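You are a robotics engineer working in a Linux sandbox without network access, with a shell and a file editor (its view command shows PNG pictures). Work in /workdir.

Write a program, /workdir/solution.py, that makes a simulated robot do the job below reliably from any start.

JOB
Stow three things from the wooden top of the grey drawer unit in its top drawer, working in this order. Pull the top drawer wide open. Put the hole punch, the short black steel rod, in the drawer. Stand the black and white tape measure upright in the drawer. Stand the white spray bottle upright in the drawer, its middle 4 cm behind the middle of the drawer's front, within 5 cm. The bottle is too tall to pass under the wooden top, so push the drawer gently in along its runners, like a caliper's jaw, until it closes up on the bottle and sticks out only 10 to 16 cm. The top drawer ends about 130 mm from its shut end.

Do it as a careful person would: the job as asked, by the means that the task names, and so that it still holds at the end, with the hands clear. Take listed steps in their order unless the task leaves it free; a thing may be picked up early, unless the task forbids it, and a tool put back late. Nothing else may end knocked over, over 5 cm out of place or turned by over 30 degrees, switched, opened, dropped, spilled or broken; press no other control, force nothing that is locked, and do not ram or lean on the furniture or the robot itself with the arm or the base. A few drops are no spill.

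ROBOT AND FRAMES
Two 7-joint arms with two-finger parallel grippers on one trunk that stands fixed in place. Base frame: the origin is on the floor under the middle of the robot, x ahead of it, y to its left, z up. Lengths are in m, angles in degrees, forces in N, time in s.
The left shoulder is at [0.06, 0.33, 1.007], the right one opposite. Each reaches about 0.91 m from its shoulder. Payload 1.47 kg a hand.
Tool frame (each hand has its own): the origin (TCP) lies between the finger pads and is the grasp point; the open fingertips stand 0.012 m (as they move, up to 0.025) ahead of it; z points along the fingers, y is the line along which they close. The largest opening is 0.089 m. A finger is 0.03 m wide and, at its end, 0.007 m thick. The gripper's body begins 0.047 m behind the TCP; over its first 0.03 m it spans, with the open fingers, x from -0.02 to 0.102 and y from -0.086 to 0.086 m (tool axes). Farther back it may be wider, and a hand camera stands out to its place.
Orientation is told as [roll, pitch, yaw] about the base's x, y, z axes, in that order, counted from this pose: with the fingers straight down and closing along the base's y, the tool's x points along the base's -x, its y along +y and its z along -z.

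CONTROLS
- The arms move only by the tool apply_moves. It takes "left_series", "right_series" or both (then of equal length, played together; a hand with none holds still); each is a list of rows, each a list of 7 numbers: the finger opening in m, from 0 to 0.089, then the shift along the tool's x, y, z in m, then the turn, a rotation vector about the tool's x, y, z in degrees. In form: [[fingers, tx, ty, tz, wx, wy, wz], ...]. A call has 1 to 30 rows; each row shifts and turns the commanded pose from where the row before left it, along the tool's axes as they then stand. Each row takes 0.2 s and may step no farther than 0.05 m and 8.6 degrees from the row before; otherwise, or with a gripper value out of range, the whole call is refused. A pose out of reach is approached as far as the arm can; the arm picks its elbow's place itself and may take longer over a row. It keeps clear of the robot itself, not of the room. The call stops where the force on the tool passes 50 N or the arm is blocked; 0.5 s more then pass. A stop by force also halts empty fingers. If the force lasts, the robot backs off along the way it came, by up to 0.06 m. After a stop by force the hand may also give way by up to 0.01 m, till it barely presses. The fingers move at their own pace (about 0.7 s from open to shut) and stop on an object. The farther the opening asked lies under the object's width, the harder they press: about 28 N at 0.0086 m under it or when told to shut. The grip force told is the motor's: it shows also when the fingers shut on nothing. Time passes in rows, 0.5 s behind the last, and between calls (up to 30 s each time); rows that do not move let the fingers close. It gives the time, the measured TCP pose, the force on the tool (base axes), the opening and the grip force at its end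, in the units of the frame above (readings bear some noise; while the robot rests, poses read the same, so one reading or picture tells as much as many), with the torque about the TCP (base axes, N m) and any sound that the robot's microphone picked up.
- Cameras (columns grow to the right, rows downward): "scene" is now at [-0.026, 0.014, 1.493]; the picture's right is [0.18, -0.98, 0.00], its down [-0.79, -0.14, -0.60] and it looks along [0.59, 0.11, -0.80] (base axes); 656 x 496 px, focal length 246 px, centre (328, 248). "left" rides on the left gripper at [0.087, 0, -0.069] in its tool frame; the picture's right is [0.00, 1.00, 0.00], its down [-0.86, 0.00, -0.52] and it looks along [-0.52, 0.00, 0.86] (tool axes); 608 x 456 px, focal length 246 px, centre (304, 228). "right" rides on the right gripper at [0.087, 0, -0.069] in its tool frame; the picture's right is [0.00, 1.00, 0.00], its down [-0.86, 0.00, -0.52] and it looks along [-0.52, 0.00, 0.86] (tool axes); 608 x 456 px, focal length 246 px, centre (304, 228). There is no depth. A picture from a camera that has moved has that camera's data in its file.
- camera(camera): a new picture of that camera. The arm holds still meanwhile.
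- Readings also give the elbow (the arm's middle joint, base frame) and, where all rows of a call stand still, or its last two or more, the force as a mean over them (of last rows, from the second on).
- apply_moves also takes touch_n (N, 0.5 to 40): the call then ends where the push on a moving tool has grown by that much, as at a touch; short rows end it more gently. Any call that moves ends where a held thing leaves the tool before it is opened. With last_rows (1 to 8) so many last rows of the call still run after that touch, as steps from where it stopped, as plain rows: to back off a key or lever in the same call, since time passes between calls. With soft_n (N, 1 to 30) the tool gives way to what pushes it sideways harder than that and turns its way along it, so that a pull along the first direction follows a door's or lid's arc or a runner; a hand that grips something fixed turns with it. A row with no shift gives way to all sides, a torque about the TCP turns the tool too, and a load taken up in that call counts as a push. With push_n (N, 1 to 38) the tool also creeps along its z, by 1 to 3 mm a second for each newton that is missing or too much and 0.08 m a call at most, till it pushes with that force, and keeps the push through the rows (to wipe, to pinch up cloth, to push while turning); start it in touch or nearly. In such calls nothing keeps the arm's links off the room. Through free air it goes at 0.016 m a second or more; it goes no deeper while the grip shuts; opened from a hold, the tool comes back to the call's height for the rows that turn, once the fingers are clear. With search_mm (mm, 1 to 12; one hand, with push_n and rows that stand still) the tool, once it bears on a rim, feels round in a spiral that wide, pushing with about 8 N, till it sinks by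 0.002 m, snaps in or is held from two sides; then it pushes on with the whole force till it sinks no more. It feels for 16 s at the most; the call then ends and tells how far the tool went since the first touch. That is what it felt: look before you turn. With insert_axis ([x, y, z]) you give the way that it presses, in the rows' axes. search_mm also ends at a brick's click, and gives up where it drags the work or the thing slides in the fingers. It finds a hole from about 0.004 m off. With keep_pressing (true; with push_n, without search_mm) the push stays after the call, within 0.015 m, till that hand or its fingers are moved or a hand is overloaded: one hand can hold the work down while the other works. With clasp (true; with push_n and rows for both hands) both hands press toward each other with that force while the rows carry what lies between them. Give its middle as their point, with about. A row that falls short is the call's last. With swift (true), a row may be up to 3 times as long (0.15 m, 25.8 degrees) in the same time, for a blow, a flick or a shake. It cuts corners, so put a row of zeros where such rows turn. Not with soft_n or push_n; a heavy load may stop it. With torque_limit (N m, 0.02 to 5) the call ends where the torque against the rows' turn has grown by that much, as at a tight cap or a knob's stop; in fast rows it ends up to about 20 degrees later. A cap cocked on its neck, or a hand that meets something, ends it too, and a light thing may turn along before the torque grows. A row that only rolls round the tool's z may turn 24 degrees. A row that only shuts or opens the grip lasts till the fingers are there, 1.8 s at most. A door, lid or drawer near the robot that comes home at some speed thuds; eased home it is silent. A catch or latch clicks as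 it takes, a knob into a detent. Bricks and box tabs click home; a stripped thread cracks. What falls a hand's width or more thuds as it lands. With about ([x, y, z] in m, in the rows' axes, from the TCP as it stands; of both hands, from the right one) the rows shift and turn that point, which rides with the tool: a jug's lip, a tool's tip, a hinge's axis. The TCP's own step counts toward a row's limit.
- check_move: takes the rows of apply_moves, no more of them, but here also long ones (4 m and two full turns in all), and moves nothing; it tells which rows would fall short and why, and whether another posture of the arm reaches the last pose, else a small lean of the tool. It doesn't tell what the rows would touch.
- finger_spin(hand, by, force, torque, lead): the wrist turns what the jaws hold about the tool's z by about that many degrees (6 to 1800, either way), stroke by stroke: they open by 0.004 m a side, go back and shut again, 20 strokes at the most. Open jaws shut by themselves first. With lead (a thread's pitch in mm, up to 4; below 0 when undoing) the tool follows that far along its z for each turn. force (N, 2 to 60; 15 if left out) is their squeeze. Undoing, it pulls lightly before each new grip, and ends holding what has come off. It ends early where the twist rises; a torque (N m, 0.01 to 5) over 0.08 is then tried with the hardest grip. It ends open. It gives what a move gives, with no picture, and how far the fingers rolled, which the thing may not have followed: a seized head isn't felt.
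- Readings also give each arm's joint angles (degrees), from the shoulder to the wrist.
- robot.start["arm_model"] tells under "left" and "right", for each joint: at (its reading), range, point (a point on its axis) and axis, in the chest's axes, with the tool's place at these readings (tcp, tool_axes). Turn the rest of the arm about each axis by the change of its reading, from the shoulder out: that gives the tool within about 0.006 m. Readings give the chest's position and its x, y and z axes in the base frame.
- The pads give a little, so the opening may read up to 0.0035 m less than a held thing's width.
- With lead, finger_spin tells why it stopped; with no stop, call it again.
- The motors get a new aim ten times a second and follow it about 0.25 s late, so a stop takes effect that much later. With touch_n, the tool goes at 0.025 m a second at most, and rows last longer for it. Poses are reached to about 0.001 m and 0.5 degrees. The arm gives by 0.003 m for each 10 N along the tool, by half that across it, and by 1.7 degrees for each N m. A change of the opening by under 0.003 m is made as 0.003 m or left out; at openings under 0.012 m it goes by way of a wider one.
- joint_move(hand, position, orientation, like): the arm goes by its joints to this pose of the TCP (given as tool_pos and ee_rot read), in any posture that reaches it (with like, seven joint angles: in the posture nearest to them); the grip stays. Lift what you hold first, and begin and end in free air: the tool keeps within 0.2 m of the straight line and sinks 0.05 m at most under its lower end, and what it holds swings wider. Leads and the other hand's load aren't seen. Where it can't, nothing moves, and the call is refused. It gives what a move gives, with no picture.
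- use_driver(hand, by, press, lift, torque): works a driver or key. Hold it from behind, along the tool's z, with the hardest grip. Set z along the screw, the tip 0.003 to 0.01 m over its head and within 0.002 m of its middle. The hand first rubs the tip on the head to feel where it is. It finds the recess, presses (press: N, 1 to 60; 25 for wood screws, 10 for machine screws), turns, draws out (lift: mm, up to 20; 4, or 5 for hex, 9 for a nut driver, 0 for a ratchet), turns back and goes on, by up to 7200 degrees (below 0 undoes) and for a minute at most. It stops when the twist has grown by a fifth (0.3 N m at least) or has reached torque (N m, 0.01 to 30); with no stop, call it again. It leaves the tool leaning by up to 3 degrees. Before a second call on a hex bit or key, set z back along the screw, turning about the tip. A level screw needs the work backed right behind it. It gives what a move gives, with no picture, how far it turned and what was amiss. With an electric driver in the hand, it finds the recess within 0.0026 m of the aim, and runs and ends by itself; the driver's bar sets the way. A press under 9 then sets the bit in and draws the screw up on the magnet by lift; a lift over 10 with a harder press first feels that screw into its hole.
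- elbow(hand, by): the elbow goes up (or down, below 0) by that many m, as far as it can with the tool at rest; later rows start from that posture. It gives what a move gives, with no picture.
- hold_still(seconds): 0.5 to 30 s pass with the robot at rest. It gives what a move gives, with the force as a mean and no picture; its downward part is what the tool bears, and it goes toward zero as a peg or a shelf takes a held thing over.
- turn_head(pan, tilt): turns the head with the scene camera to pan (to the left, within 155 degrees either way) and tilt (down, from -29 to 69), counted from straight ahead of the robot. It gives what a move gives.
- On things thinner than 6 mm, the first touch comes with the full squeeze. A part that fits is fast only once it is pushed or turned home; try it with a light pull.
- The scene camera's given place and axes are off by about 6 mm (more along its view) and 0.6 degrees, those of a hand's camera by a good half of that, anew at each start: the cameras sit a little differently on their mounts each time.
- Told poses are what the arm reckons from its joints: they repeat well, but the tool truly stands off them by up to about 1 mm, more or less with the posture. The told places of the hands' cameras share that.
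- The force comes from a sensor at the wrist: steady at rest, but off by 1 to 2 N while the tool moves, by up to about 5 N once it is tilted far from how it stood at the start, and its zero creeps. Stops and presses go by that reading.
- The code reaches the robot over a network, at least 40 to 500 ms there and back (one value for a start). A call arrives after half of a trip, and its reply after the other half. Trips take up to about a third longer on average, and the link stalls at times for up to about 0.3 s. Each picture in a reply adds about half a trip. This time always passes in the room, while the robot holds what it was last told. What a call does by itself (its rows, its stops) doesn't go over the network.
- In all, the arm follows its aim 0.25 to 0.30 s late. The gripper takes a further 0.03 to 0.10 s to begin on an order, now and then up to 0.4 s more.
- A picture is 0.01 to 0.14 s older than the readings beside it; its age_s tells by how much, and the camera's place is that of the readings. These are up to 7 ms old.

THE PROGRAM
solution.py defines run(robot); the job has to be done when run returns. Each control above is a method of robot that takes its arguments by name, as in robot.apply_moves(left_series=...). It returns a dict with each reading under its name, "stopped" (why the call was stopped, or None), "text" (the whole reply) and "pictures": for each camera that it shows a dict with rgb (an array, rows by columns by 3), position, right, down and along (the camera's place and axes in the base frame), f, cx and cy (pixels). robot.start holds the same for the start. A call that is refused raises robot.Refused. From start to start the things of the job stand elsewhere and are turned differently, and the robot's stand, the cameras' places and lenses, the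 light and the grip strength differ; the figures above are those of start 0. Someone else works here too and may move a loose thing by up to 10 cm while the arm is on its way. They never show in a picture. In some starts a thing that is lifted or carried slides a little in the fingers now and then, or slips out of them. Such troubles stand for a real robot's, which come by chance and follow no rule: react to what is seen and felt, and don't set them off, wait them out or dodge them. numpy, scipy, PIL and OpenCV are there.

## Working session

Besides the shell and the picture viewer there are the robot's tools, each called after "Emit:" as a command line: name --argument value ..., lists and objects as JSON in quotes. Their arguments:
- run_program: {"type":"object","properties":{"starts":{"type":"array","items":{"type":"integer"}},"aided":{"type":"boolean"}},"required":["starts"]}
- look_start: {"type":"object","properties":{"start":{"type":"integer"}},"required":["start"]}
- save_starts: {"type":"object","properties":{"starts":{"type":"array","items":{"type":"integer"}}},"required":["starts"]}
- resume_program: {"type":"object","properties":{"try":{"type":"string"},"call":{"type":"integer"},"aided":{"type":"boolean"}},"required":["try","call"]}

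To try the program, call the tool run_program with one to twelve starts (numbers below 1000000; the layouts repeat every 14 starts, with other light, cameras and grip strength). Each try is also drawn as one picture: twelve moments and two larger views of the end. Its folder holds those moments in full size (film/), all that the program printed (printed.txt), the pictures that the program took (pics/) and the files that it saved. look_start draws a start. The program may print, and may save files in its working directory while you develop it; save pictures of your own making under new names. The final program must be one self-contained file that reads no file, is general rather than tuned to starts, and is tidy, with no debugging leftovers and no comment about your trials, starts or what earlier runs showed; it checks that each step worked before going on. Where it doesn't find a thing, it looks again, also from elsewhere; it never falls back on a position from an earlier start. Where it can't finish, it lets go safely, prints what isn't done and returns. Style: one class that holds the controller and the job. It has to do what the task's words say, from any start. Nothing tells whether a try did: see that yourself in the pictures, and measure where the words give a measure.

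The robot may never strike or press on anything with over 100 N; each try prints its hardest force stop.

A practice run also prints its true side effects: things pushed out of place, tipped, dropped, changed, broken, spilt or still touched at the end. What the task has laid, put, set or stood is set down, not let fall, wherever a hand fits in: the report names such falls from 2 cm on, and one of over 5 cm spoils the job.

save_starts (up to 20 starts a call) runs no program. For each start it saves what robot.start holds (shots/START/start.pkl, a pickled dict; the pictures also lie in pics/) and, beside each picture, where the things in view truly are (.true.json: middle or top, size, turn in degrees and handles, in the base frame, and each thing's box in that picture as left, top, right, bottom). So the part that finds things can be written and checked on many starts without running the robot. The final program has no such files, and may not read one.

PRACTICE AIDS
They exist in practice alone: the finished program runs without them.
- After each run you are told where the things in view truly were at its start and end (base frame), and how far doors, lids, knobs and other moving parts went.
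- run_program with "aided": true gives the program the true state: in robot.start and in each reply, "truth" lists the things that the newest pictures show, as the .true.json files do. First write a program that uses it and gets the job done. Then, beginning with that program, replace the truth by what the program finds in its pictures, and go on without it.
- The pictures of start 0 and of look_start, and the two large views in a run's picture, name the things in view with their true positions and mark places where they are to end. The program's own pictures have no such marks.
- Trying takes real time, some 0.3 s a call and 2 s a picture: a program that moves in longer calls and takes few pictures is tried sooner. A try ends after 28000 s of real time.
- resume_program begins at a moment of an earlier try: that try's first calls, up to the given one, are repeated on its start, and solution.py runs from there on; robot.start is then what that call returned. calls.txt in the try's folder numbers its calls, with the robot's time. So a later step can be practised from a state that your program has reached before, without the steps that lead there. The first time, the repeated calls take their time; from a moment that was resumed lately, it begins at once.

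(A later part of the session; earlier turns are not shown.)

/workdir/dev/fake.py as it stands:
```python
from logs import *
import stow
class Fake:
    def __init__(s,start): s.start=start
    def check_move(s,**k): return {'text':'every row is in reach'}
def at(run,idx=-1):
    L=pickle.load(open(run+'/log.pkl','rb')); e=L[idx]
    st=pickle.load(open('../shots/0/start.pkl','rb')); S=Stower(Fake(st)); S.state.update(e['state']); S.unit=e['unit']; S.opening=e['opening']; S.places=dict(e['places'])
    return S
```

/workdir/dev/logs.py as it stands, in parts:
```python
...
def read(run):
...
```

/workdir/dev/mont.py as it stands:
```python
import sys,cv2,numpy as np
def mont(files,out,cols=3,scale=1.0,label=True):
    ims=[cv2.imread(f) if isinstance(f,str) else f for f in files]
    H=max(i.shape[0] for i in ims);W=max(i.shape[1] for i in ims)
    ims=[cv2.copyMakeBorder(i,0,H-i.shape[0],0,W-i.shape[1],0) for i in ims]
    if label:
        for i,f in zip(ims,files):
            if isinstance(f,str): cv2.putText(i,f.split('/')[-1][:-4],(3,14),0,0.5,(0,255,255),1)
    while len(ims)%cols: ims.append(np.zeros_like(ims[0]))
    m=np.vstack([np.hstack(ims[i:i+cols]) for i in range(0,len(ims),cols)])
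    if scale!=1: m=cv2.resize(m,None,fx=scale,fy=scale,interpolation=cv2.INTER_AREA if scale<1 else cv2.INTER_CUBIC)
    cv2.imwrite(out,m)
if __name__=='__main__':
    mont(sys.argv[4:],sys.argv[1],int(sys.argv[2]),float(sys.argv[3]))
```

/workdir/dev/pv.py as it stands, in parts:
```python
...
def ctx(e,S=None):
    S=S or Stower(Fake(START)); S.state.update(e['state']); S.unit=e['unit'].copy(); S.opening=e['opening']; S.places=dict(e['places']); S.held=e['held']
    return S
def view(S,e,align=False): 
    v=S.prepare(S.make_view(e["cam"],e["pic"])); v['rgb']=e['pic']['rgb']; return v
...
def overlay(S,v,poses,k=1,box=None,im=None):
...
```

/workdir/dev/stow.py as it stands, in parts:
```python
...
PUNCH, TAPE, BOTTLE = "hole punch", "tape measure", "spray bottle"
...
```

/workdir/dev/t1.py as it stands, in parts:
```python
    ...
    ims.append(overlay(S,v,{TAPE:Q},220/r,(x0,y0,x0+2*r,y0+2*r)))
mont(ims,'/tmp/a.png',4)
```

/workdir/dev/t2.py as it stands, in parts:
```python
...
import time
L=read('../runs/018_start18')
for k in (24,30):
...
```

Emit:
run_program --starts '[0,1,2,3,4,5,6,7]' --aided true

```text
start 0: the program ran to its end; ended at 411 s after 195 calls; force stops 0; side effects: tape measure tipped; tape measure was dropped, not set down; picture: runs/019_start0/film.png
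truly, at the start (base frame, m): top drawer middle [0.775, -0.05, 0.779], slid to 0.0 (shut 0.0, open 0.475); hole punch middle [0.648, -0.053, 0.901], turned 180.0 degrees; tape measure middle [0.794, -0.032, 0.928], turned 16.0 degrees; spray bottle middle [0.674, 0.178, 1.03], turned 98.0 degrees; spray bottle trigger middle [0.68, 0.142, 1.12], turned to -0.0 degrees (shut 0.0, open 20.0)
truly, at the end (base frame, m): top drawer middle [0.381, -0.05, 0.779], slid to 0.3941 (shut 0.0, open 0.475); hole punch middle [0.648, -0.053, 0.901], turned 180.0 degrees; top drawer inside top [0.447, -0.05, 0.76], turned -90.0 degrees; tape measure middle [0.446, 0.165, 0.776], turned 29.0 degrees; spray bottle middle [0.674, 0.178, 1.03], turned 98.0 degrees
truly, parts that move: top drawer slides from 0 (shut) to 475 (open) mm: 0 at the start, 0 to 394.3 on the way, 394.1 at the end; spray bottle trigger turns from 0 (shut) to 20 (open) degrees: -0 at the start, -0 to -0 on the way, -0 at the end; second drawer slides from 0 (shut) to 475 (open) mm: 0 at the start, 0 to 0 on the way, 0 at the end; third drawer slides from 0 (shut) to 475 (open) mm: 0 at the start, 0 to 0 on the way, 0 at the end
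Trouble: dropped on purpose.
Trouble: dropped on purpose.
Trouble: dropped on purpose.
Trouble: the tape measure is not where it was seen before.
The job is done.

start 1: the program ran to its end; ended at 332 s after 152 calls; force stops 0; side effects: tape measure tipped; tape measure was dropped, not set down; tape measure was let fall 13 cm into its place; picture: runs/019_start1/film.png
truly, at the start (base frame, m): top drawer middle [0.725, -0.05, 0.779], slid to 0.0 (shut 0.0, open 0.475); hole punch middle [0.598, -0.053, 0.901], turned 180.0 degrees; tape measure middle [0.806, -0.082, 0.928], turned -74.0 degrees; spray bottle middle [0.656, 0.121, 1.03], turned -46.0 degrees; spray bottle trigger middle [0.631, 0.147, 1.12], turned to -0.0 degrees (shut 0.0, open 20.0)
truly, at the end (base frame, m): top drawer middle [0.379, -0.05, 0.779], slid to 0.3458 (shut 0.0, open 0.475); hole punch middle [0.598, -0.053, 0.901], turned 180.0 degrees; top drawer inside top [0.445, -0.05, 0.76], turned -90.0 degrees; tape measure middle [0.432, 0.156, 0.776], turned -12.0 degrees; spray bottle middle [0.656, 0.121, 1.03], turned -46.0 degrees; spray bottle trigger middle [0.631, 0.147, 1.12], turned to -0.0 degrees (shut 0.0, open 20.0)
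truly, parts that move: top drawer slides from 0 (shut) to 475 (open) mm: 0 at the start, 0 to 345.8 on the way, 345.8 at the end; spray bottle trigger turns from 0 (shut) to 20 (open) degrees: -0 at the start, -0 to -0 on the way, -0 at the end; second drawer slides from 0 (shut) to 475 (open) mm: 0 at the start, 0 to 0 on the way, 0 at the end; third drawer slides from 0 (shut) to 475 (open) mm: 0 at the start, 0 to 0 on the way, 0 at the end
Trouble: dropped on purpose.
Trouble: dropped on purpose.
Trouble: dropped on purpose.
The job is done.

start 2: the program ran to its end; ended at 555 s after 276 calls; force stops 0; side effects: none; picture: runs/019_start2/film.png
truly, at the start (base frame, m): top drawer middle [0.775, 0.0, 0.779], slid to 0.0 (shut 0.0, open 0.475); hole punch middle [0.648, -0.003, 0.901], turned 180.0 degrees; tape measure middle [0.792, -0.072, 0.928], turned 158.0 degrees; spray bottle middle [0.716, 0.136, 1.03], turned -93.0 degrees; spray bottle trigger middle [0.718, 0.173, 1.12], turned to -0.0 degrees (shut 0.0, open 20.0)
truly, at the end (base frame, m): top drawer middle [0.381, 0.0, 0.779], slid to 0.3945 (shut 0.0, open 0.475); hole punch middle [0.648, -0.003, 0.901], turned 180.0 degrees; top drawer inside top [0.446, 0.0, 0.76], turned -90.0 degrees; tape measure middle [0.452, 0.128, 0.794], turned -75.0 degrees; spray bottle middle [0.716, 0.136, 1.03], turned -93.0 degrees
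truly, parts that move: top drawer slides from 0 (shut) to 475 (open) mm: 0 at the start, 0 to 394.6 on the way, 394.5 at the end; spray bottle trigger turns from 0 (shut) to 20 (open) degrees: -0 at the start, -0 to -0 on the way, -0 at the end; second drawer slides from 0 (shut) to 475 (open) mm: 0 at the start, 0 to 0 on the way, 0 at the end; third drawer slides from 0 (shut) to 475 (open) mm: 0 at the start, 0 to 0 on the way, 0 at the end
Trouble: dropped on purpose.
Trouble: the tape measure is not where it was seen before.
Trouble: dropped on purpose.
Trouble: dropped on purpose.
Trouble: dropped on purpose.
The job is done.

start 3: the program ran to its end; ended at 1031 s after 469 calls; force stops 1, the hardest at 50 N; side effects: tape measure tipped; tape measure was dropped, not set down; picture: runs/019_start3/film.png
truly, at the start (base frame, m): top drawer middle [0.725, -0.05, 0.779], slid to 0.0 (shut 0.0, open 0.475); hole punch middle [0.598, -0.053, 0.901], turned 180.0 degrees; tape measure middle [0.819, -0.09, 0.928], turned 170.0 degrees; spray bottle middle [0.638, 0.154, 1.03], turned -84.0 degrees; spray bottle trigger middle [0.634, 0.191, 1.12], turned to -0.0 degrees (shut 0.0, open 20.0)
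truly, at the end (base frame, m): top drawer middle [0.38, -0.05, 0.779], slid to 0.3447 (shut 0.0, open 0.475); hole punch middle [0.598, -0.053, 0.901], turned 180.0 degrees; top drawer inside top [0.446, -0.05, 0.76], turned -90.0 degrees; tape measure middle [0.351, -0.055, 0.776], turned 120.0 degrees; spray bottle middle [0.638, 0.154, 1.03], turned -84.0 degrees; spray bottle trigger middle [0.634, 0.191, 1.12], turned to -0.0 degrees (shut 0.0, open 20.0)
truly, parts that move: top drawer slides from 0 (shut) to 475 (open) mm: 0 at the start, 0 to 344.8 on the way, 344.7 at the end; spray bottle trigger turns from 0 (shut) to 20 (open) degrees: -0 at the start, -0 to -0 on the way, -0 at the end; second drawer slides from 0 (shut) to 475 (open) mm: 0 at the start, 0 to 0 on the way, 0 at the end; third drawer slides from 0 (shut) to 475 (open) mm: 0 at the start, 0 to 0 on the way, 0 at the end
Trouble: dropped on purpose.
Trouble: the left hand did not arrive: stopped in row 3 (left hand): the force on the tool passed its limit at 50 N (the readings are from after the stop).
Trouble: dropped on purpose.
Trouble: dropped on purpose.
Trouble: dropped on purpose.
Not done: stow the tape measure.

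start 4: the program ran to its end; ended at 463 s after 244 calls; force stops 0; side effects: tape measure was dropped, not set down; tape measure was let fall 12 cm into its place; picture: runs/019_start4/film.png
truly, at the start (base frame, m): top drawer middle [0.775, 0.0, 0.779], slid to 0.0 (shut 0.0, open 0.475); hole punch middle [0.648, -0.003, 0.901], turned 180.0 degrees; tape measure middle [0.838, 0.003, 0.928], turned -134.0 degrees; spray bottle middle [0.66, 0.21, 1.03], turned 38.0 degrees; spray bottle trigger middle [0.631, 0.187, 1.12], turned to -0.0 degrees (shut 0.0, open 20.0)
truly, at the end (base frame, m): top drawer middle [0.381, 0.0, 0.779], slid to 0.3943 (shut 0.0, open 0.475); hole punch middle [0.648, -0.003, 0.901], turned 180.0 degrees; top drawer inside top [0.447, 0.0, 0.76], turned -90.0 degrees; tape measure middle [0.4, 0.133, 0.794], turned -150.0 degrees; spray bottle middle [0.66, 0.21, 1.03], turned 38.0 degrees; spray bottle trigger middle [0.631, 0.187, 1.12], turned to -0.0 degrees (shut 0.0, open 20.0)
truly, parts that move: top drawer slides from 0 (shut) to 475 (open) mm: 0 at the start, 0 to 394.4 on the way, 394.3 at the end; spray bottle trigger turns from 0 (shut) to 20 (open) degrees: -0 at the start, -0 to -0 on the way, -0 at the end; second drawer slides from 0 (shut) to 475 (open) mm: 0 at the start, 0 to 0 on the way, 0 at the end; third drawer slides from 0 (shut) to 475 (open) mm: 0 at the start, 0 to 0 on the way, 0 at the end
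Trouble: dropped on purpose.
Trouble: dropped on purpose.
Trouble: dropped on purpose.
Trouble: dropped on purpose.
The job is done.

start 5: the program did not end by itself; ended at 26114 s after 11388 calls; force stops 0; side effects: tape measure tipped; picture: runs/019_start5/film.png
truly, at the start (base frame, m): top drawer middle [0.725, -0.05, 0.779], slid to 0.0 (shut 0.0, open 0.475); hole punch middle [0.598, -0.053, 0.901], turned 180.0 degrees; tape measure middle [0.739, -0.13, 0.928], turned 1.0 degrees; spray bottle middle [0.634, 0.178, 1.03], turned 66.0 degrees; spray bottle trigger middle [0.619, 0.144, 1.12], turned to -0.0 degrees (shut 0.0, open 20.0)
truly, at the end (base frame, m): top drawer middle [0.381, -0.05, 0.779], slid to 0.344 (shut 0.0, open 0.475); hole punch middle [0.598, -0.053, 0.901], turned 180.0 degrees; top drawer inside top [0.447, -0.05, 0.76], turned -90.0 degrees; tape measure middle [0.349, -0.051, 0.776], turned -60.0 degrees; spray bottle middle [0.634, 0.178, 1.03], turned 66.0 degrees; spray bottle trigger middle [0.619, 0.144, 1.12], turned to -0.0 degrees (shut 0.0, open 20.0)
truly, parts that move: top drawer slides from 0 (shut) to 475 (open) mm: 0 at the start, 0 to 344.8 on the way, 344 at the end; spray bottle trigger turns from 0 (shut) to 20 (open) degrees: -0 at the start, -0 to -0 on the way, -0 at the end; second drawer slides from 0 (shut) to 475 (open) mm: 0 at the start, 0 to 0 on the way, 0 at the end; third drawer slides from 0 (shut) to 475 (open) mm: 0 at the start, 0 to 0 on the way, 0 at the end
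Trouble: dropped on purpose.
Trouble: dropped on purpose.

start 6: the program ran to its end; ended at 688 s after 335 calls; force stops 0; side effects: tape measure tipped; tape measure was dropped, not set down; tape measure was let fall 6 cm into its place; picture: runs/019_start6/film.png
truly, at the start (base frame, m): top drawer middle [0.775, -0.05, 0.779], slid to 0.0 (shut 0.0, open 0.475); hole punch middle [0.648, -0.053, 0.901], turned 180.0 degrees; tape measure middle [0.77, -0.068, 0.928], turned 19.0 degrees; spray bottle middle [0.677, 0.182, 1.03], turned 158.0 degrees
truly, at the end (base frame, m): top drawer middle [0.381, -0.05, 0.779], slid to 0.3945 (shut 0.0, open 0.475); hole punch middle [0.648, -0.053, 0.901], turned 180.0 degrees; top drawer inside top [0.447, -0.05, 0.76], turned -90.0 degrees; tape measure middle [0.285, 0.11, 0.776], turned -47.0 degrees; spray bottle middle [0.677, 0.182, 1.03], turned 157.0 degrees
truly, parts that move: top drawer slides from 0 (shut) to 475 (open) mm: 0 at the start, 0 to 394.5 on the way, 394.5 at the end; second drawer slides from 0 (shut) to 475 (open) mm: 0 at the start, 0 to 0 on the way, 0 at the end; third drawer slides from 0 (shut) to 475 (open) mm: 0 at the start, 0 to 0 on the way, 0 at the end; spray bottle trigger turns from 0 (shut) to 20 (open) degrees: -0 at the start, -0 to -0 on the way, -0 at the end
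Trouble: dropped on purpose.
Trouble: dropped on purpose.
Trouble: dropped on purpose.
Trouble: dropped on purpose.
Trouble: the tape measure is not where it was seen before.
Trouble: the tape measure is not where it was seen before.
Trouble: the tape measure is not where it was seen before.
Trouble: the tape measure is not where it was seen before.
Trouble: the tape measure is not where it was seen before.
Trouble: the tape measure is not where it was seen before.
Trouble: the tape measure is not where it was seen before.
Trouble: the right hand did not arrive: stopped in row 21 (right hand): the arm was blocked.
Trouble: the tape measure is not where it was seen before.
Not done: stow the tape measure.

start 7: the program ran to its end; ended at 663 s after 288 calls; force stops 0; side effects: none; picture: runs/019_start7/film.png
truly, at the start (base frame, m): top drawer middle [0.775, -0.05, 0.779], slid to 0.0 (shut 0.0, open 0.475); hole punch middle [0.648, -0.053, 0.901], turned 180.0 degrees; tape measure middle [0.728, 0.033, 0.928], turned -18.0 degrees; spray bottle middle [0.699, 0.209, 1.03], turned 126.0 degrees; spray bottle trigger middle [0.72, 0.179, 1.12], turned to -0.0 degrees (shut 0.0, open 20.0)
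truly, at the end (base frame, m): top drawer middle [0.379, -0.05, 0.779], slid to 0.3959 (shut 0.0, open 0.475); hole punch middle [0.648, -0.053, 0.901], turned 180.0 degrees; top drawer inside top [0.445, -0.05, 0.76], turned -90.0 degrees; tape measure middle [0.35, -0.181, 0.794], turned -30.0 degrees; spray bottle middle [0.699, 0.209, 1.03], turned 126.0 degrees
truly, parts that move: top drawer slides from 0 (shut) to 475 (open) mm: 0 at the start, 0 to 395.9 on the way, 395.9 at the end; spray bottle trigger turns from 0 (shut) to 20 (open) degrees: -0 at the start, -0 to -0 on the way, -0 at the end; second drawer slides from 0 (shut) to 475 (open) mm: 0 at the start, 0 to 0 on the way, 0 at the end; third drawer slides from 0 (shut) to 475 (open) mm: 0 at the start, 0 to 0 on the way, 0 at the end
Trouble: dropped on purpose.
Trouble: dropped on purpose.
Trouble: dropped on purpose.
Trouble: dropped on purpose.
The job is done.
```

```bash
cd /workdir; du -sh runs/019_start5; for s in 0 1 2 3 4 6 7; do echo "=== $s"; grep -v "^  *[0-9]" runs/019_start$s/log.txt | grep -E "STUDY|Trouble DROP|PLAN|Trouble: t|MISSED" | cut -c1-190; done
```

```text
944M	runs/019_start5
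=== 0
PLAN tape measure right z [0.62, 0.18, -0.77] x [0.74, 0.21, 0.64] [0.0, 0.0, 0.035] 0.032 skew 0 cpu 0.7
Trouble DROP
STUDY 18 tape seen tilt 90L true tilt90 z0.776 centre e[1, 1, 0] y1.0 True far: tape seen tilt 90L true tilt90 z0.776 centre e[2, 4, 0] cpu 2.1
PLAN tape measure right z [-0.09, -0.49, -0.87] x [0.16, 0.85, -0.5] [0.0, 0.0, 0.03] 0.072 skew 0 cpu 1.6
Trouble DROP
STUDY 25 tape seen tilt 90L true tilt90 z0.776 centre e[-4, 2, 0] y-1.0 True far: tape seen tilt 90L true tilt90 z0.776 centre e[0, 1, 0] cpu 2.3
PLAN tape measure left z [-0.34, 0.05, -0.94] x [0.93, -0.15, -0.34] [0.0, 0.0, 0.03] 0.072 skew 0 cpu 0.9
STUDY 32 tape seen tilt 90L true tilt90 z0.776 centre e[-4, 2, 0] y-1.0 True far: tape seen tilt 90L true tilt90 z0.776 centre e[1, 0, 0] cpu 2.4
PLAN tape measure right z [0.44, -0.23, -0.87] x [-0.77, 0.39, -0.5] [0.0, 0.0, 0.03] 0.072 skew 0 cpu 1.6
Trouble DROP
STUDY 39 tape seen tilt 90L true tilt90 z0.776 centre e[1, 0, 0] y1.0 True far: tape seen tilt 90L true tilt90 z0.776 centre e[1, 4, 0] cpu 2.1
PLAN tape measure left z [0.29, 0.18, -0.94] x [-0.8, -0.49, -0.34] [0.0, 0.0, 0.034] 0.067 skew 0 cpu 1.4
Trouble: the tape measure is not where it was seen before.
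STUDY 45 tape seen tilt 0 true tilt90 z0.776 centre e[23, -1, 17] y0.0 True far: tape seen tilt 90L true tilt90 z0.776 centre e[-1, 5, 0] cpu 2.5
PLAN tape measure None cpu 0.2
STUDY 49 tape seen tilt 0 true tilt90 z0.776 centre e[23, 0, 17] y0.0 True far: tape seen tilt 90L true tilt90 z0.776 centre e[-1, 4, 0] cpu 2.4
=== 1
PLAN tape measure right z [0.61, 0.21, -0.77] x [0.72, 0.26, 0.64] [0.0, 0.0, 0.03] 0.072 skew 0 cpu 0.8
Trouble DROP
STUDY 18 tape @[-0.112, 0.062, -0.135] e[-2, -2, -1] -4° tilt1 up1.0 y0.0 True far: tape @[-0.106, 0.064, -0.135] e[4, 0, -1] -2° tilt1 up1.0 cpu 2.2
PLAN tape measure left z [0.0, 0.0, -1.0] x [-0.33, -0.94, 0.0] [0.0, 0.0, 0.035] 0.032 skew 0 cpu 1.7
Trouble DROP
STUDY 25 tape seen tilt 90L true tilt90 z0.776 centre e[-2, 3, 0] y-1.0 True far: tape seen tilt 90L true tilt90 z0.776 centre e[5, 2, 0] cpu 2.7
PLAN tape measure right z [0.48, -0.6, -0.64] x [0.4, -0.5, 0.77] [0.0, 0.0, 0.03] 0.072 skew 0 cpu 0.8
Trouble DROP
STUDY 33 tape seen tilt 0 true tilt90 z0.776 centre e[-214, -429, 17] y0.0 False far: tape seen tilt 0 true tilt90 z0.776 centre e[-214, -429, 17] cpu 0.7
PLAN tape measure None cpu 0.2
STUDY 37 tape seen tilt 0 true tilt90 z0.776 centre e[-214, -429, 17] y0.0 False far: tape seen tilt 0 true tilt90 z0.776 centre e[-214, -429, 17] cpu 0.6
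=== 2
STUDY 9 tape @[0.257, -0.067, 0.0] e[9, 3, -5] 1° tilt1 up1.0 y0.0 True far: tape @[0.224, -0.06, 0.039] e[-24, 10, 35] -8° tilt1 up-0.1 BAD cpu 2.5
PLAN tape measure right z [0.6, -0.23, -0.77] x [0.72, -0.27, 0.64] [0.0, 0.0, 0.035] 0.032 skew 0 cpu 0.9
Trouble DROP
STUDY 19 tape seen tilt 90L true tilt90 z0.776 centre e[-6, 0, 0] y-1.0 True far: tape seen tilt 90L true tilt90 z0.776 centre e[2, 1, 0] cpu 2.5
PLAN tape measure right z [0.72, -0.26, -0.64] x [0.61, -0.21, 0.77] [0.0, 0.0, 0.03] 0.072 skew 0 cpu 0.7
Trouble: the tape measure is not where it was seen before.
PLAN tape measure right z [0.61, -0.21, -0.77] x [-0.72, 0.26, -0.64] [0.0, 0.0, 0.03] 0.072 skew 0 cpu 0.7
Trouble DROP
STUDY 30 tape seen tilt 90L true tilt90 z0.776 centre e[8, 3, 0] y1.0 True far: tape seen tilt 90L true tilt90 z0.776 centre e[-3, 0, 0] cpu 2.5
PLAN tape measure left z [0.03, 0.17, -0.98] x [-0.18, -0.97, -0.17] [0.0, 0.0, 0.03] 0.072 skew 0 cpu 1.0
STUDY 37 tape seen tilt 90L true tilt90 z0.776 centre e[8, 3, 0] y1.0 True far: tape seen tilt 90L true tilt90 z0.776 centre e[3, 0, 0] cpu 2.2
PLAN tape measure right z [0.0, -0.5, -0.87] x [-0.0, 0.87, -0.5] [0.0, 0.0, 0.03] 0.072 skew 0 cpu 1.5
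Trouble DROP
STUDY 44 tape seen tilt 90L true tilt90 z0.776 centre e[6, 3, 0] y1.0 True far: tape seen tilt 90L true tilt90 z0.776 centre e[-3, 0, 0] cpu 2.3
PLAN tape measure left z [0.17, 0.3, -0.94] x [-0.47, -0.81, -0.34] [0.0, 0.0, 0.034] 0.067 skew 0 cpu 0.8
STUDY 51 tape seen tilt 90L true tilt90 z0.776 centre e[4, 3, 0] y-1.0 True far: tape seen tilt 90L true tilt90 z0.776 centre e[-2, -3, 0] cpu 2.5
PLAN tape measure right z [0.44, -0.24, -0.87] x [-0.76, 0.41, -0.5] [0.0, 0.0, 0.03] 0.072 skew 0 cpu 1.5
Trouble DROP
STUDY 58 tape seen tilt 90L true tilt90 z0.776 centre e[7, 3, 0] y-1.0 True far: tape seen tilt 90L true tilt90 z0.776 centre e[-1, -2, 0] cpu 2.2
PLAN tape measure right z [-0.64, 0.43, -0.64] x [-0.53, 0.36, 0.77] [0.0, 0.0, 0.03] 0.072 skew 0 cpu 1.7
STUDY 65 tape @[-0.093, 0.125, -0.135] e[-5, -6, 0] 3° tilt1 up1.0 y-0.0 True far: tape @[-0.09, 0.13, -0.135] e[-2, -1, 0] -0° tilt1 up1.0 cpu 2.0
=== 3
PLAN tape measure right z [0.64, -0.05, -0.77] x [0.76, -0.06, 0.64] [0.0, 0.0, 0.035] 0.032 skew 0 cpu 0.7
Trouble DROP
STUDY 18 tape seen tilt 90L true tilt90 z0.776 centre e[4, 2, 0] y1.0 True far: tape seen tilt 90L true tilt90 z0.776 centre e[1, 0, 0] cpu 2.4
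PLAN tape measure left z [0.16, -0.75, -0.64] x [0.13, -0.63, 0.77] [0.0, 0.0, 0.03] 0.072 skew 0 cpu 0.7
Trouble: the left hand did not arrive: stopped in row 3 (left hand): the force on the tool passed its limit at 50 N (the readings are from after the stop).
PLAN tape measure left z [-0.0, -0.0, -1.0] x [-0.99, -0.13, -0.0] [0.0, 0.0, 0.034] 0.067 skew 0 cpu 0.7
STUDY 29 tape seen tilt 90L true tilt90 z0.776 centre e[4, 1, 0] y-1.0 True far: tape seen tilt 90L true tilt90 z0.776 centre e[6, -1, 0] cpu 2.3
PLAN tape measure right z [0.02, -0.64, -0.77] x [-0.02, 0.77, -0.64] [0.0, 0.0, 0.03] 0.072 skew 0 cpu 1.6
Trouble DROP
STUDY 36 tape seen tilt 90L true tilt90 z0.776 centre e[2, 2, 0] y1.0 True far: tape seen tilt 90L true tilt90 z0.776 centre e[-2, 0, 0] cpu 2.0
PLAN tape measure right z [0.33, -0.37, -0.87] x [-0.58, 0.64, -0.5] [0.0, 0.0, 0.03] 0.072 skew 0 cpu 1.5
Trouble DROP
STUDY 43 tape seen tilt 90L true tilt90 z0.776 centre e[4, 2, 0] y-1.0 True far: tape seen tilt 90L true tilt90 z0.776 centre e[1, 0, 0] cpu 2.1
PLAN tape measure right z [-0.0, -0.5, -0.87] x [0.0, 0.87, -0.5] [0.0, 0.0, 0.03] 0.072 skew 0 cpu 1.6
Trouble DROP
STUDY 50 tape seen tilt 90L true tilt90 z0.776 centre e[-3, -3, 0] y-1.0 True far: tape seen tilt 90L true tilt90 z0.776 centre e[1, -2, 0] cpu 2.3
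PLAN tape measure left z [-0.34, -0.04, -0.94] x [0.93, 0.12, -0.34] [0.0, 0.0, 0.034] 0.067 skew 0 cpu 0.6
STUDY 57 tape seen tilt 90L true tilt90 z0.776 centre e[4, 1, 0] y-1.0 True far: tape seen tilt 90L true tilt90 z0.776 centre e[-4, -1, 0] cpu 2.4
PLAN tape measure left z [-0.0, 0.0, -1.0] x [0.43, -0.9, 0.0] [0.0, 0.0, 0.034] 0.067 skew 0 cpu 1.4
STUDY 64 tape seen tilt 90L true tilt90 z0.776 centre e[5, 1, 0] y-1.0 True far: tape seen tilt 90L true tilt90 z0.776 centre e[-1, 1, 0] cpu 2.1
PLAN tape measure left z [0.01, 0.0, -1.0] x [0.49, -0.87, 0.0] [0.0, 0.0, 0.034] 0.067 skew 0 cpu 1.3
STUDY 71 tape seen tilt 90L true tilt90 z0.776 centre e[4, 2, 0] y-1.0 True far: tape seen tilt 90L true tilt90 z0.776 centre e[-2, 2, 0] cpu 2.1
PLAN tape measure left z [0.0, -0.0, -1.0] x [0.54, -0.84, 0.0] [0.0, 0.0, 0.034] 0.067 skew 0 cpu 1.4
STUDY 78 tape seen tilt 90L true tilt90 z0.776 centre e[5, 1, 0] y-1.0 True far: tape seen tilt 90L true tilt90 z0.776 centre e[-1, 1, 0] cpu 1.8
PLAN tape measure left z [-0.0, 0.0, -1.0] x [0.5, -0.87, -0.0] [0.0, 0.0, 0.034] 0.067 skew 0 cpu 1.2
STUDY 85 tape seen tilt 90L true tilt90 z0.776 centre e[3, 1, 0] y-1.0 True far: tape seen tilt 90L true tilt90 z0.776 centre e[-1, -1, 0] cpu 1.8
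PLAN tape measure left z [-0.0, 0.01, -1.0] x [0.52, -0.86, -0.01] [0.0, 0.0, 0.034] 0.067 skew 0 cpu 1.2
STUDY 92 tape seen tilt 90L true tilt90 z0.776 centre e[4, 1, 0] y-1.0 True far: tape seen tilt 90L true tilt90 z0.776 centre e[-2, 0, 0] cpu 1.9
PLAN tape measure left z [0.0, 0.0, -1.0] x [0.54, -0.84, 0.0] [0.0, 0.0, 0.034] 0.067 skew 0 cpu 1.4
STUDY 99 tape seen tilt 90L true tilt90 z0.776 centre e[5, 1, 0] y-1.0 True far: tape seen tilt 90L true tilt90 z0.776 centre e[-1, 1, 0] cpu 1.9
PLAN tape measure left z [0.0, -0.0, -1.0] x [0.52, -0.85, -0.0] [0.0, 0.0, 0.034] 0.067 skew 0 cpu 1.3
STUDY 106 tape seen tilt 90L true tilt90 z0.776 centre e[5, 1, 0] y-1.0 True far: tape seen tilt 90L true tilt90 z0.776 centre e[-2, 2, 0] cpu 1.9
PLAN tape measure left z [0.0, -0.0, -1.0] x [0.52, -0.86, 0.0] [0.0, 0.0, 0.034] 0.067 skew 0 cpu 1.3
STUDY 113 tape seen tilt 90L true tilt90 z0.776 centre e[5, 1, 0] y-1.0 True far: tape seen tilt 90L true tilt90 z0.776 centre e[-1, 1, 0] cpu 1.9
=== 4
PLAN tape measure right z [0.55, 0.53, -0.64] x [0.46, 0.45, 0.77] [0.0, 0.0, 0.035] 0.032 skew 0 cpu 0.7
Trouble DROP
STUDY 18 tape seen tilt 90L true tilt90 z0.776 centre e[0, 1, 1] y1.0 True far: tape seen tilt 90L true tilt90 z0.776 centre e[-1, 7, 1] cpu 2.3
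PLAN tape measure right z [0.0, 0.0, -1.0] x [0.21, -0.98, 0.0] [0.0, 0.0, 0.03] 0.072 skew 0 cpu 1.2
STUDY 25 tape seen tilt 90L true tilt90 z0.776 centre e[1, 1, 1] y1.0 True far: tape seen tilt 90L true tilt90 z0.776 centre e[0, 1, 1] cpu 2.2
PLAN tape measure right z [0.0, -0.64, -0.77] x [-0.0, 0.77, -0.64] [0.0, 0.0, 0.03] 0.072 skew 0 cpu 1.6
Trouble DROP
STUDY 32 tape @[-0.125, 0.129, -0.135] e[-1, 0, 0] -1° tilt1 up1.0 y0.0 True far: tape @[-0.125, 0.133, -0.135] e[-1, 4, 0] -2° tilt1 up1.0 cpu 2.3
PLAN tape measure left z [0.0, 0.0, -1.0] x [0.92, 0.38, 0.0] [0.0, 0.0, 0.035] 0.032 skew 0 cpu 1.7
Trouble DROP
STUDY 39 tape @[-0.128, 0.082, -0.135] e[-1, -1, 0] -2° tilt1 up1.0 y0.0 True far: tape @[-0.128, 0.085, -0.135] e[-1, 2, 0] -5° tilt1 up1.0 cpu 2.1
PLAN tape measure left z [0.0, 0.0, -1.0] x [0.89, 0.46, 0.0] [0.0, 0.0, 0.035] 0.032 skew 0 cpu 1.8
Trouble DROP
STUDY 46 tape seen tilt 90L true tilt90 z0.776 centre e[0, 0, 1] y1.0 True far: tape seen tilt 90L true tilt90 z0.776 centre e[-3, 4, 1] cpu 2.7
PLAN tape measure right z [0.0, 0.0, -1.0] x [0.9, 0.43, 0.0] [0.0, 0.0, 0.034] 0.067 skew 0 cpu 1.4
STUDY 53 tape seen tilt 90L true tilt90 z0.776 centre e[-1, 1, 1] y1.0 True far: tape seen tilt 90L true tilt90 z0.776 centre e[-1, 1, 1] cpu 2.3
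PLAN tape measure right z [0.43, -0.75, -0.5] x [0.25, -0.43, 0.87] [0.0, 0.0, 0.03] 0.072 skew 0 cpu 1.7
STUDY 60 tape @[-0.14, 0.131, -0.135] e[-1, -1, 0] -4° tilt1 up1.0 y0.0 True far: tape @[-0.139, 0.131, -0.135] e[0, -1, 0] 0° tilt1 up1.0 cpu 2.2
=== 6
PLAN tape measure right z [0.45, 0.21, -0.87] x [0.78, 0.37, 0.5] [0.0, 0.0, 0.035] 0.032 skew 0 cpu 0.7
Trouble DROP
STUDY 18 tape @[-0.076, 0.022, -0.135] e[-2, 3, -1] -6° tilt1 up1.0 y0.0 True far: tape @[-0.072, 0.021, -0.135] e[2, 2, -1] 0° tilt1 up1.0 cpu 1.9
PLAN tape measure right z [0.0, 0.0, -1.0] x [-0.99, 0.14, 0.0] [0.0, 0.0, 0.035] 0.032 skew 0 cpu 1.1
Trouble DROP
STUDY 25 tape @[-0.118, 0.039, -0.135] e[-2, 3, -1] -6° tilt1 up1.0 y0.0 True far: tape @[-0.114, 0.037, -0.135] e[2, 1, -1] -2° tilt1 up1.0 cpu 2.1
PLAN tape measure left z [0.0, 0.0, -1.0] x [1.0, -0.05, 0.0] [0.0, 0.0, 0.035] 0.032 skew 0 cpu 1.8
Trouble DROP
STUDY 32 tape seen tilt 90L true tilt90 z0.776 centre e[1, 0, 0] y1.0 True far: tape seen tilt 90L true tilt90 z0.776 centre e[5, 3, 0] cpu 2.2
PLAN tape measure right z [0.0, 0.0, -1.0] x [-0.85, 0.52, -0.0] [0.0, 0.0, 0.034] 0.067 skew 0 cpu 1.5
STUDY 39 tape seen tilt 90L true tilt90 z0.776 centre e[-2, 5, 0] y-1.0 True far: tape seen tilt 90L true tilt90 z0.776 centre e[0, -1, 0] cpu 2.5
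PLAN tape measure right z [0.45, -0.22, -0.87] x [-0.78, 0.37, -0.5] [0.0, 0.0, 0.03] 0.072 skew 0 cpu 1.7
Trouble DROP
STUDY 46 tape seen tilt 90L true tilt90 z0.776 centre e[-2, 1, 0] y1.0 True far: tape seen tilt 90L true tilt90 z0.776 centre e[5, 5, 0] cpu 2.4
PLAN tape measure right z [-0.42, 0.64, -0.64] x [-0.35, 0.54, 0.77] [0.0, 0.0, 0.03] 0.072 skew 0 cpu 1.1
Trouble: the tape measure is not where it was seen before.
PLAN tape measure left z [-0.35, 0.54, -0.77] x [0.42, -0.64, -0.64] [0.0, 0.0, 0.03] 0.072 skew 0 cpu 1.1
Trouble: the tape measure is not where it was seen before.
PLAN tape measure right z [-0.43, 0.48, -0.77] x [0.51, -0.57, -0.64] [0.0, 0.0, 0.03] 0.072 skew 0 cpu 1.1
Trouble: the tape measure is not where it was seen before.
PLAN tape measure right z [-0.64, 0.58, -0.5] x [-0.37, 0.33, 0.87] [0.0, 0.0, 0.03] 0.072 skew 0 cpu 1.1
Trouble: the tape measure is not where it was seen before.
PLAN tape measure left z [-0.48, 0.43, -0.77] x [0.57, -0.51, -0.64] [0.0, 0.0, 0.03] 0.072 skew 0 cpu 1.1
Trouble: the tape measure is not where it was seen before.
PLAN tape measure right z [-0.54, 0.35, -0.77] x [0.64, -0.42, -0.64] [0.0, 0.0, 0.03] 0.072 skew 0 cpu 1.1
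Trouble: the tape measure is not where it was seen before.
PLAN tape measure left z [-0.78, 0.37, -0.5] x [-0.45, 0.22, 0.87] [0.0, 0.0, 0.03] 0.072 skew 0 cpu 1.0
Trouble: the tape measure is not where it was seen before.
PLAN tape measure right z [-0.78, 0.37, -0.5] x [-0.45, 0.22, 0.87] [0.0, 0.0, 0.03] 0.072 skew 0 cpu 1.0
Trouble: the right hand did not arrive: stopped in row 21 (right hand): the arm was blocked.
PLAN tape measure left z [-0.58, 0.28, -0.77] x [0.69, -0.33, -0.64] [0.0, 0.0, 0.03] 0.072 skew 0 cpu 0.9
Trouble: the tape measure is not where it was seen before.
=== 7
PLAN tape measure left z [0.32, -0.11, -0.94] x [0.89, -0.31, 0.34] [0.0, 0.0, 0.035] 0.032 skew 0 cpu 1.0
Trouble DROP
STUDY 18 tape seen tilt 90L true tilt90 z0.776 centre e[-3, 1, 0] y1.0 True far: tape seen tilt 90L true tilt90 z0.776 centre e[-1, -3, 0] cpu 2.5
PLAN tape measure right z [0.34, 0.69, -0.64] x [0.28, 0.58, 0.77] [0.0, 0.0, 0.03] 0.072 skew 0 cpu 0.7
Trouble DROP
STUDY 25 tape seen tilt 90L true tilt90 z0.776 centre e[-3, 2, 0] y-1.0 True far: tape seen tilt 90L true tilt90 z0.776 centre e[-1, -1, 0] cpu 2.4
PLAN tape measure left z [-0.0, -0.0, -1.0] x [0.78, -0.63, 0.0] [0.0, 0.0, 0.034] 0.067 skew 0 cpu 1.5
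STUDY 32 tape seen tilt 90L true tilt90 z0.776 centre e[-3, 2, 0] y-1.0 True far: tape seen tilt 90L true tilt90 z0.776 centre e[1, 0, 0] cpu 2.0
PLAN tape measure left z [-0.38, -0.66, -0.64] x [-0.32, -0.56, 0.77] [0.0, 0.0, 0.03] 0.072 skew 0 cpu 1.7
Trouble DROP
STUDY 39 tape seen tilt 90L true tilt90 z0.776 centre e[3, 2, 0] y1.0 True far: tape seen tilt 90L true tilt90 z0.776 centre e[-1, 0, 0] cpu 2.0
PLAN tape measure left z [-0.0, -0.0, -1.0] x [0.76, -0.65, 0.0] [0.0, 0.0, 0.034] 0.067 skew 0 cpu 1.5
STUDY 46 tape seen tilt 90L true tilt90 z0.776 centre e[-2, 2, 0] y-1.0 True far: tape seen tilt 90L true tilt90 z0.776 centre e[1, 0, 0] cpu 2.3
PLAN tape measure right z [-0.32, -0.56, -0.77] x [0.38, 0.66, -0.64] [0.0, 0.0, 0.03] 0.072 skew 0 cpu 1.5
Trouble DROP
STUDY 53 tape seen tilt 90L true tilt90 z0.776 centre e[-3, 1, 0] y1.0 True far: tape seen tilt 90L true tilt90 z0.776 centre e[-1, -3, 0] cpu 2.5
PLAN tape measure left z [0.0, 0.0, -1.0] x [-1.0, -0.03, 0.0] [0.0, 0.0, 0.034] 0.067 skew 0 cpu 0.8
STUDY 60 tape seen tilt 90L true tilt90 z0.776 centre e[-3, -1, 0] y1.0 True far: tape seen tilt 90L true tilt90 z0.776 centre e[-3, -1, 0] cpu 2.0
PLAN tape measure left z [-0.01, 0.5, -0.87] x [0.02, -0.87, -0.5] [0.0, 0.0, 0.03] 0.072 skew 0 cpu 1.7
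STUDY 67 tape @[-0.187, -0.126, -0.135] e[3, 3, -1] 0° tilt1 up1.0 y0.0 True far: tape @[-0.19, -0.13, -0.135] e[0, -1, -1] -0° tilt1 up1.0 cpu 2.0
```

```bash
cd /workdir; grep -v "^  *[0-9]" runs/019_start5/log.txt | grep -E "STUDY|Trouble|PLAN|MISSED" | cut -c1-190 | head -30; ls -la runs/019_start5 | head -20; df -h /workdir | tail -1
```

```text
PLAN tape measure right z [0.34, 0.01, -0.94] x [0.94, 0.03, 0.34] [0.0, 0.0, 0.035] 0.032 skew 0 cpu 0.9
Trouble DROP
Trouble: dropped on purpose.
STUDY 18 tape @[-0.114, 0.063, -0.135] e[1, -2, 0] -4° tilt1 up1.0 y0.0 True far: tape @[-0.116, 0.066, -0.135] e[-1, 1, 0] -2° tilt1 up1.0 cpu 2.4
PLAN tape measure right z [0.0, 0.0, -1.0] x [-1.0, 0.08, 0.0] [0.0, 0.0, 0.035] 0.032 skew 0 cpu 1.9
Trouble DROP
Trouble: dropped on purpose.
STUDY 25 tape seen tilt 90L true tilt90 z0.776 centre e[4, 4, 0] y-1.0 True far: tape seen tilt 90L true tilt90 z0.776 centre e[0, 0, 0] cpu 2.1
PLAN tape measure left z [-0.2, 0.28, -0.94] x [0.55, -0.76, -0.34] [0.0, 0.0, 0.034] 0.067 skew 0 cpu 1.1
STUDY 32 tape seen tilt 90L true tilt90 z0.776 centre e[-3, 2, 1] y-1.0 True far: tape seen tilt 90L true tilt90 z0.776 centre e[0, -1, 1] cpu 2.8
PLAN tape measure left z [0.01, 0.0, -1.0] x [0.52, -0.85, 0.0] [0.0, 0.0, 0.034] 0.067 skew 0 cpu 1.3
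STUDY 39 tape seen tilt 90L true tilt90 z0.776 centre e[-3, 1, 0] y-1.0 True far: tape seen tilt 90L true tilt90 z0.776 centre e[0, -1, 0] cpu 2.4
PLAN tape measure left z [-0.0, 0.0, -1.0] x [0.52, -0.85, -0.0] [0.0, 0.0, 0.034] 0.067 skew 0 cpu 1.4
STUDY 46 tape seen tilt 90L true tilt90 z0.776 centre e[-2, 1, 0] y-1.0 True far: tape seen tilt 90L true tilt90 z0.776 centre e[1, -2, 0] cpu 2.6
PLAN tape measure left z [-0.0, -0.0, -1.0] x [0.5, -0.87, 0.0] [0.0, 0.0, 0.034] 0.067 skew 0 cpu 1.4
STUDY 53 tape seen tilt 90L true tilt90 z0.776 centre e[-2, 1, 0] y-1.0 True far: tape seen tilt 90L true tilt90 z0.776 centre e[1, -2, 0] cpu 2.5
PLAN tape measure left z [-0.0, -0.0, -1.0] x [0.5, -0.87, 0.0] [0.0, 0.0, 0.034] 0.067 skew 0 cpu 1.4
STUDY 60 tape seen tilt 90L true tilt90 z0.776 centre e[-2, 1, 0] y-1.0 True far: tape seen tilt 90L true tilt90 z0.776 centre e[0, -1, 0] cpu 2.4
PLAN tape measure left z [-0.0, -0.0, -1.0] x [0.5, -0.87, 0.0] [0.0, 0.0, 0.034] 0.067 skew 0 cpu 1.4
STUDY 67 tape seen tilt 90L true tilt90 z0.776 centre e[-3, 2, 0] y-1.0 True far: tape seen tilt 90L true tilt90 z0.776 centre e[0, -1, 0] cpu 2.4
PLAN tape measure left z [-0.0, -0.0, -1.0] x [0.5, -0.87, 0.0] [0.0, 0.0, 0.034] 0.067 skew 0 cpu 1.4
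STUDY 74 tape seen tilt 90L true tilt90 z0.776 centre e[-3, 2, 0] y-1.0 True far: tape seen tilt 90L true tilt90 z0.776 centre e[0, -1, 0] cpu 2.4
PLAN tape measure left z [-0.0, -0.0, -1.0] x [0.5, -0.87, 0.0] [0.0, 0.0, 0.034] 0.067 skew 0 cpu 1.3
STUDY 81 tape seen tilt 90L true tilt90 z0.776 centre e[-3, 2, 0] y-1.0 True far: tape seen tilt 90L true tilt90 z0.776 centre e[0, 0, 0] cpu 2.0
PLAN tape measure left z [0.0, -0.0, -1.0] x [0.52, -0.85, -0.0] [0.0, 0.0, 0.034] 0.067 skew 0 cpu 1.1
STUDY 88 tape seen tilt 90L true tilt90 z0.776 centre e[-2, 1, 0] y-1.0 True far: tape seen tilt 90L true tilt90 z0.776 centre e[0, -1, 0] cpu 2.0
PLAN tape measure left z [-0.0, 0.0, -1.0] x [0.5, -0.87, 0.0] [0.0, 0.0, 0.034] 0.067 skew 0 cpu 1.2
STUDY 95 tape seen tilt 90L true tilt90 z0.776 centre e[-2, 1, 0] y-1.0 True far: tape seen tilt 90L true tilt90 z0.776 centre e[0, -1, 0] cpu 2.1
PLAN tape measure left z [0.0, -0.0, -1.0] x [0.5, -0.87, -0.0] [0.0, 0.0, 0.034] 0.067 skew 0 cpu 1.3
STUDY 102 tape seen tilt 90L true tilt90 z0.776 centre e[-3, 2, 0] y-1.0 True far: tape seen tilt 90L true tilt90 z0.776 centre e[0, -1, 0] cpu 2.0
total 3008
drwxr-xr-x  4 agent agent    4096 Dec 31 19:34 .
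drwxr-xr-x 67 agent agent    4096 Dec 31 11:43 ..
-rw-r--r--  1 agent agent  286300 Jan  1  1970 calls.txt
drwxr-xr-x  2 agent agent    4096 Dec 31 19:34 film
-rw-r--r--  1 agent agent 1280323 Jan  1  1970 film.png
-rw-r--r--  1 agent agent 1195555 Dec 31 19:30 log.txt
drwxr-xr-x  2 agent agent  212992 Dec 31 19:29 pics
-rw-r--r--  1 agent agent      58 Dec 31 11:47 printed.txt
-rw-r--r--  1 agent agent   77262 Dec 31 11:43 solution.py
/dev/vda        252G  5.4G   76G   7% /
```

```bash
cd /workdir/dev; rm -rf ../runs/019_start5/pics; export OMP_NUM_THREADS=1 OPENBLAS_NUM_THREADS=1; cat > t3.py <<'E'
from pv import *
ims=[]
for run,ks in (('019_start0',(39,40,41,45)),('019_start1',(30,31,32,33)),('019_start6',(46,47,51,55))):
    L=read('../runs/'+run)
    for k in ks:
        e=L[k]; S=ctx(e); v=view(S,e); P={TAPE:L[k+1]['places'][TAPE]} if TAPE in L[k+1]['places'] else {}
        im=overlay(S,v,P); cv2.putText(im,run[-6:]+' '+str(k)+' '+e['tag'],(3,14),0,0.5,(0,255,255),1); ims.append(cv2.resize(im[:456,:608],(486,365)))
mont(ims,'/tmp/a.png',4)
E
python t3.py; cd ..; grep -n -B8 -A6 "passed its limit" runs/019_start3/log.txt | cut -c1-230 | head -40; grep "INSPECT" runs/019_start6/log.txt | tail -9 | cut -c1-200;  grep "INSPECT" runs/019_start0/log.txt | tail -3 | cut -c1-200; grep "INSPECT" runs/019_start2/log.txt | head -6 | cut -c1-200; grep -B3 "was blocked" runs/019_start6/log.txt | cut -c1-250
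```

```text
51-STUDY 18 tape seen tilt 90L true tilt90 z0.776 centre e[4, 2, 0] y1.0 True far: tape seen tilt 90L true tilt90 z0.776 centre e[1, 0, 0] cpu 2.4
52-  161.3 l n30  [-0.1595, 0.3182, 0.203] F [0.3, 0.3, -0.1] M [-0.03, 0.06, -0.01] w 0.0888 q [27, -24, -19, 116, 7, 104, 41] st 0.0 
53-  164.9 l n15  [-0.1894, 0.4321, 0.306] F [0.3, 0.0, 0.0] M [0.01, 0.05, -0.02] w 0.0888 q [-11, -49, -12, 122, 15, 94, 117] st 0.0 
54-SURVEY 18 open 0.3451/0.3448 hole @[0.107, 0.001, 0.0] e[-2, 2, 0] 1° tilt88 up1.0 | tape seen tilt 90L true tilt90 z0.776 centre e[4, 2, 0] | spray@[0.151, 0.199, 0.0] e[2, -4, 0] -5° tilt0 up1.0 ['spra 386', 'tape 58', 'hole 
55-PLAN tape measure left z [0.16, -0.75, -0.64] x [0.13, -0.63, 0.77] [0.0, 0.0, 0.03] 0.072 skew 0 cpu 0.7
56-  172.7 l n30  [-0.116, 0.3126, 0.2103] F [1.1, 0.1, -0.3] M [-0.04, 0.11, -0.12] w 0.0888 q [67, -82, -51, 141, -20, 67, -43] st 0.0 
57-  175.2 l n9  [-0.0791, 0.1636, -0.046] F [0.8, 0.1, -0.5] M [-0.06, 0.07, -0.09] w 0.0888 q [100, -56, -102, 157, -48, 6, -41] st 1.3 
58-INSPECT 19 tape seen tilt 90L true tilt90 z0.776 centre e[0, 6, 0] sc 15.6 ag 0.55 mv 7 before [4, 2, 0]
59:  176.8 l n3  [-0.0778, 0.1593, -0.0545] F [0.7, 0.1, -0.4] M [-0.03, 0.07, -0.08] w 0.0888 q [102, -61, -104, 154, -49, 10, -45] st 1.0 stopped in row 3 (left hand): the force on the tool passed its limit at 50 N (the readings
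60:Trouble: the left hand did not arrive: stopped in row 3 (left hand): the force on the tool passed its limit at 50 N (the readings are from after the stop).
61-  178.0 l n2  [-0.0783, 0.1587, -0.0538] F [1.0, 0.3, -0.6] M [-0.08, 0.08, -0.12] w 0.0888 q [102, -61, -104, 154, -48, 10, -46] st 1.0 
62-  180.3 l n8  [-0.0849, 0.2046, 0.0239] F [0.9, 0.4, -0.5] M [-0.08, 0.09, -0.11] w 0.0888 q [82, -69, -83, 156, -39, 31, -48] st 1.0 
63-  187.3 l n30  [-0.1739, 0.4264, 0.2915] F [0.2, 0.4, -0.3] M [-0.05, 0.04, -0.01] w 0.0888 q [0, -35, -12, 111, 5, 105, 83] st 0.0 
64-  189.2 l n6  [-0.1888, 0.4335, 0.3054] F [0.5, 0.6, 0.0] M [-0.05, 0.08, -0.05] w 0.0888 q [-14, -49, -11, 122, 17, 94, 114] st 0.0 
65-SURVEY 22 open 0.3451/0.3448 hole @[0.107, 0.001, 0.0] e[-2, 2, 0] 1° tilt88 up1.0 | tape seen tilt 90L true tilt90 z0.776 centre e[0, 6, 0] | spray@[0.152, 0.199, 0.0] e[3, -4, 0] -5° tilt0 up1.0 ['spra 386', 'tape 58', 'hole 
66-PLAN tape measure left z [-0.0, -0.0, -1.0] x [-0.99, -0.13, -0.0] [0.0, 0.0, 0.034] 0.067 skew 0 cpu 0.7
INSPECT 70 tape seen tilt 90L true tilt90 z0.776 centre e[1, -9, 0] sc 28.7 ag 0.70 mv 6 before [-3, -5, 0]
INSPECT 71 tape seen tilt 90L true tilt90 z0.776 centre e[24, -18, 0] sc 4.2 ag 0.48 mv 25 before [1, -9, 0]
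INSPECT 75 tape seen tilt 90L true tilt90 z0.776 centre e[1, -3, 0] sc 23.3 ag 0.58 mv 4 before [1, -9, 0]
INSPECT 76 tape seen tilt 90L true tilt90 z0.776 centre e[3, -5, 0] sc 32.3 ag 0.85 mv 4 before [1, -3, 0]
INSPECT 77 tape seen tilt 90L true tilt90 z0.776 centre e[9, -5, 0] sc 2.0 ag 0.66 mv 6 before [3, -5, 0]
INSPECT 81 tape seen tilt 90L true tilt90 z0.776 centre e[1, 4, 0] sc 10.6 ag 0.37 mv 11 before [3, -5, 0]
INSPECT 88 tape seen tilt 90L true tilt90 z0.776 centre e[-1, -7, 0] sc 19.7 ag 0.47 mv 4 before [3, -5, 0]
INSPECT 89 tape seen tilt 90L true tilt90 z0.776 centre e[1, -9, 0] sc 28.8 ag 0.72 mv 3 before [-1, -7, 0]
INSPECT 90 tape seen tilt 90L true tilt90 z0.776 centre e[26, -15, 0] sc 4.0 ag 0.47 mv 26 before [1, -9, 0]
INSPECT 35 tape seen tilt 90L true tilt90 z0.776 centre e[3, -1, 0] sc 39.1 ag 0.86 mv 1 before [2, -1, 0]
INSPECT 40 tape seen tilt 90L true tilt90 z0.776 centre e[-5, 2, 0] sc 19.3 ag 0.69 mv 8 before [1, 0, 0]
INSPECT 41 tape seen tilt 90L true tilt90 z0.776 centre e[-27, -10, 0] sc 1.0 ag 0.38 mv 45 before [-49, -50, 0]
INSPECT 13 tape @[0.252, -0.065, 0.0] e[0, 5, 1] 1° tilt1 up1.0 sc 26.7 ag 0.90 mv 5 before [5, 3, 1] 1° tilt1 up1.0
INSPECT 14 tape @[0.251, -0.064, 0.0] e[-1, 6, 1] 1° tilt1 up1.0 sc 32.1 ag 0.94 mv 1 before [0, 5, 1] 1° tilt1 up1.0
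INSPECT 15 tape @[0.251, -0.064, 0.0] e[-1, 6, 1] 1° tilt1 up1.0 sc 45.8 ag 0.95 mv 0 before [-1, 6, 1] 1° tilt1 up1.0
INSPECT 20 tape seen tilt 90L true tilt90 z0.776 centre e[-3, 8, 0] sc 10.0 ag 0.39 mv 11 before [-6, 0, 0]
INSPECT 24 tape seen tilt 90L true tilt90 z0.776 centre e[-4, -4, 0] sc 20.0 ag 0.49 mv 7 before [-6, 0, 0]
INSPECT 25 tape seen tilt 90L true tilt90 z0.776 centre e[0, -4, 0] sc 32.2 ag 0.75 mv 4 before [-4, -4, 0]
SURVEY 84 open 0.3952/0.3945 hole @[0.107, 0.005, 0.0] e[-1, 7, 0] 2° tilt88 up1.0 | tape seen tilt 90L true tilt90 z0.776 centre e[3, -5, 0] | spray@[0.135, 0.233, 0.0] e[1, -2, 0] -2° tilt0 up1.0 ['spra 359', 'tape 73', 'hole 18'] cpu 4.6
PLAN tape measure right z [-0.78, 0.37, -0.5] x [-0.45, 0.22, 0.87] [0.0, 0.0, 0.03] 0.072 skew 0 cpu 1.0
  639.5 r n30  [-0.2108, -0.1156, 0.1883] F [1.3, -0.2, -0.2] M [0.04, 0.15, 0.14] w 0.0876 q [76, -72, -38, 147, -26, 65, -17] st 0.0 
  644.5 r n21  [-0.176, 0.1098, -0.0407] F [0.9, -0.2, -0.6] M [0.05, 0.12, 0.04] w 0.0876 q [155, -91, -92, 97, -32, 81, -89] st 0.0 stopped in row 21 (right hand): the arm was blocked
Trouble: the right hand did not arrive: stopped in row 21 (right hand): the arm was blocked.
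```

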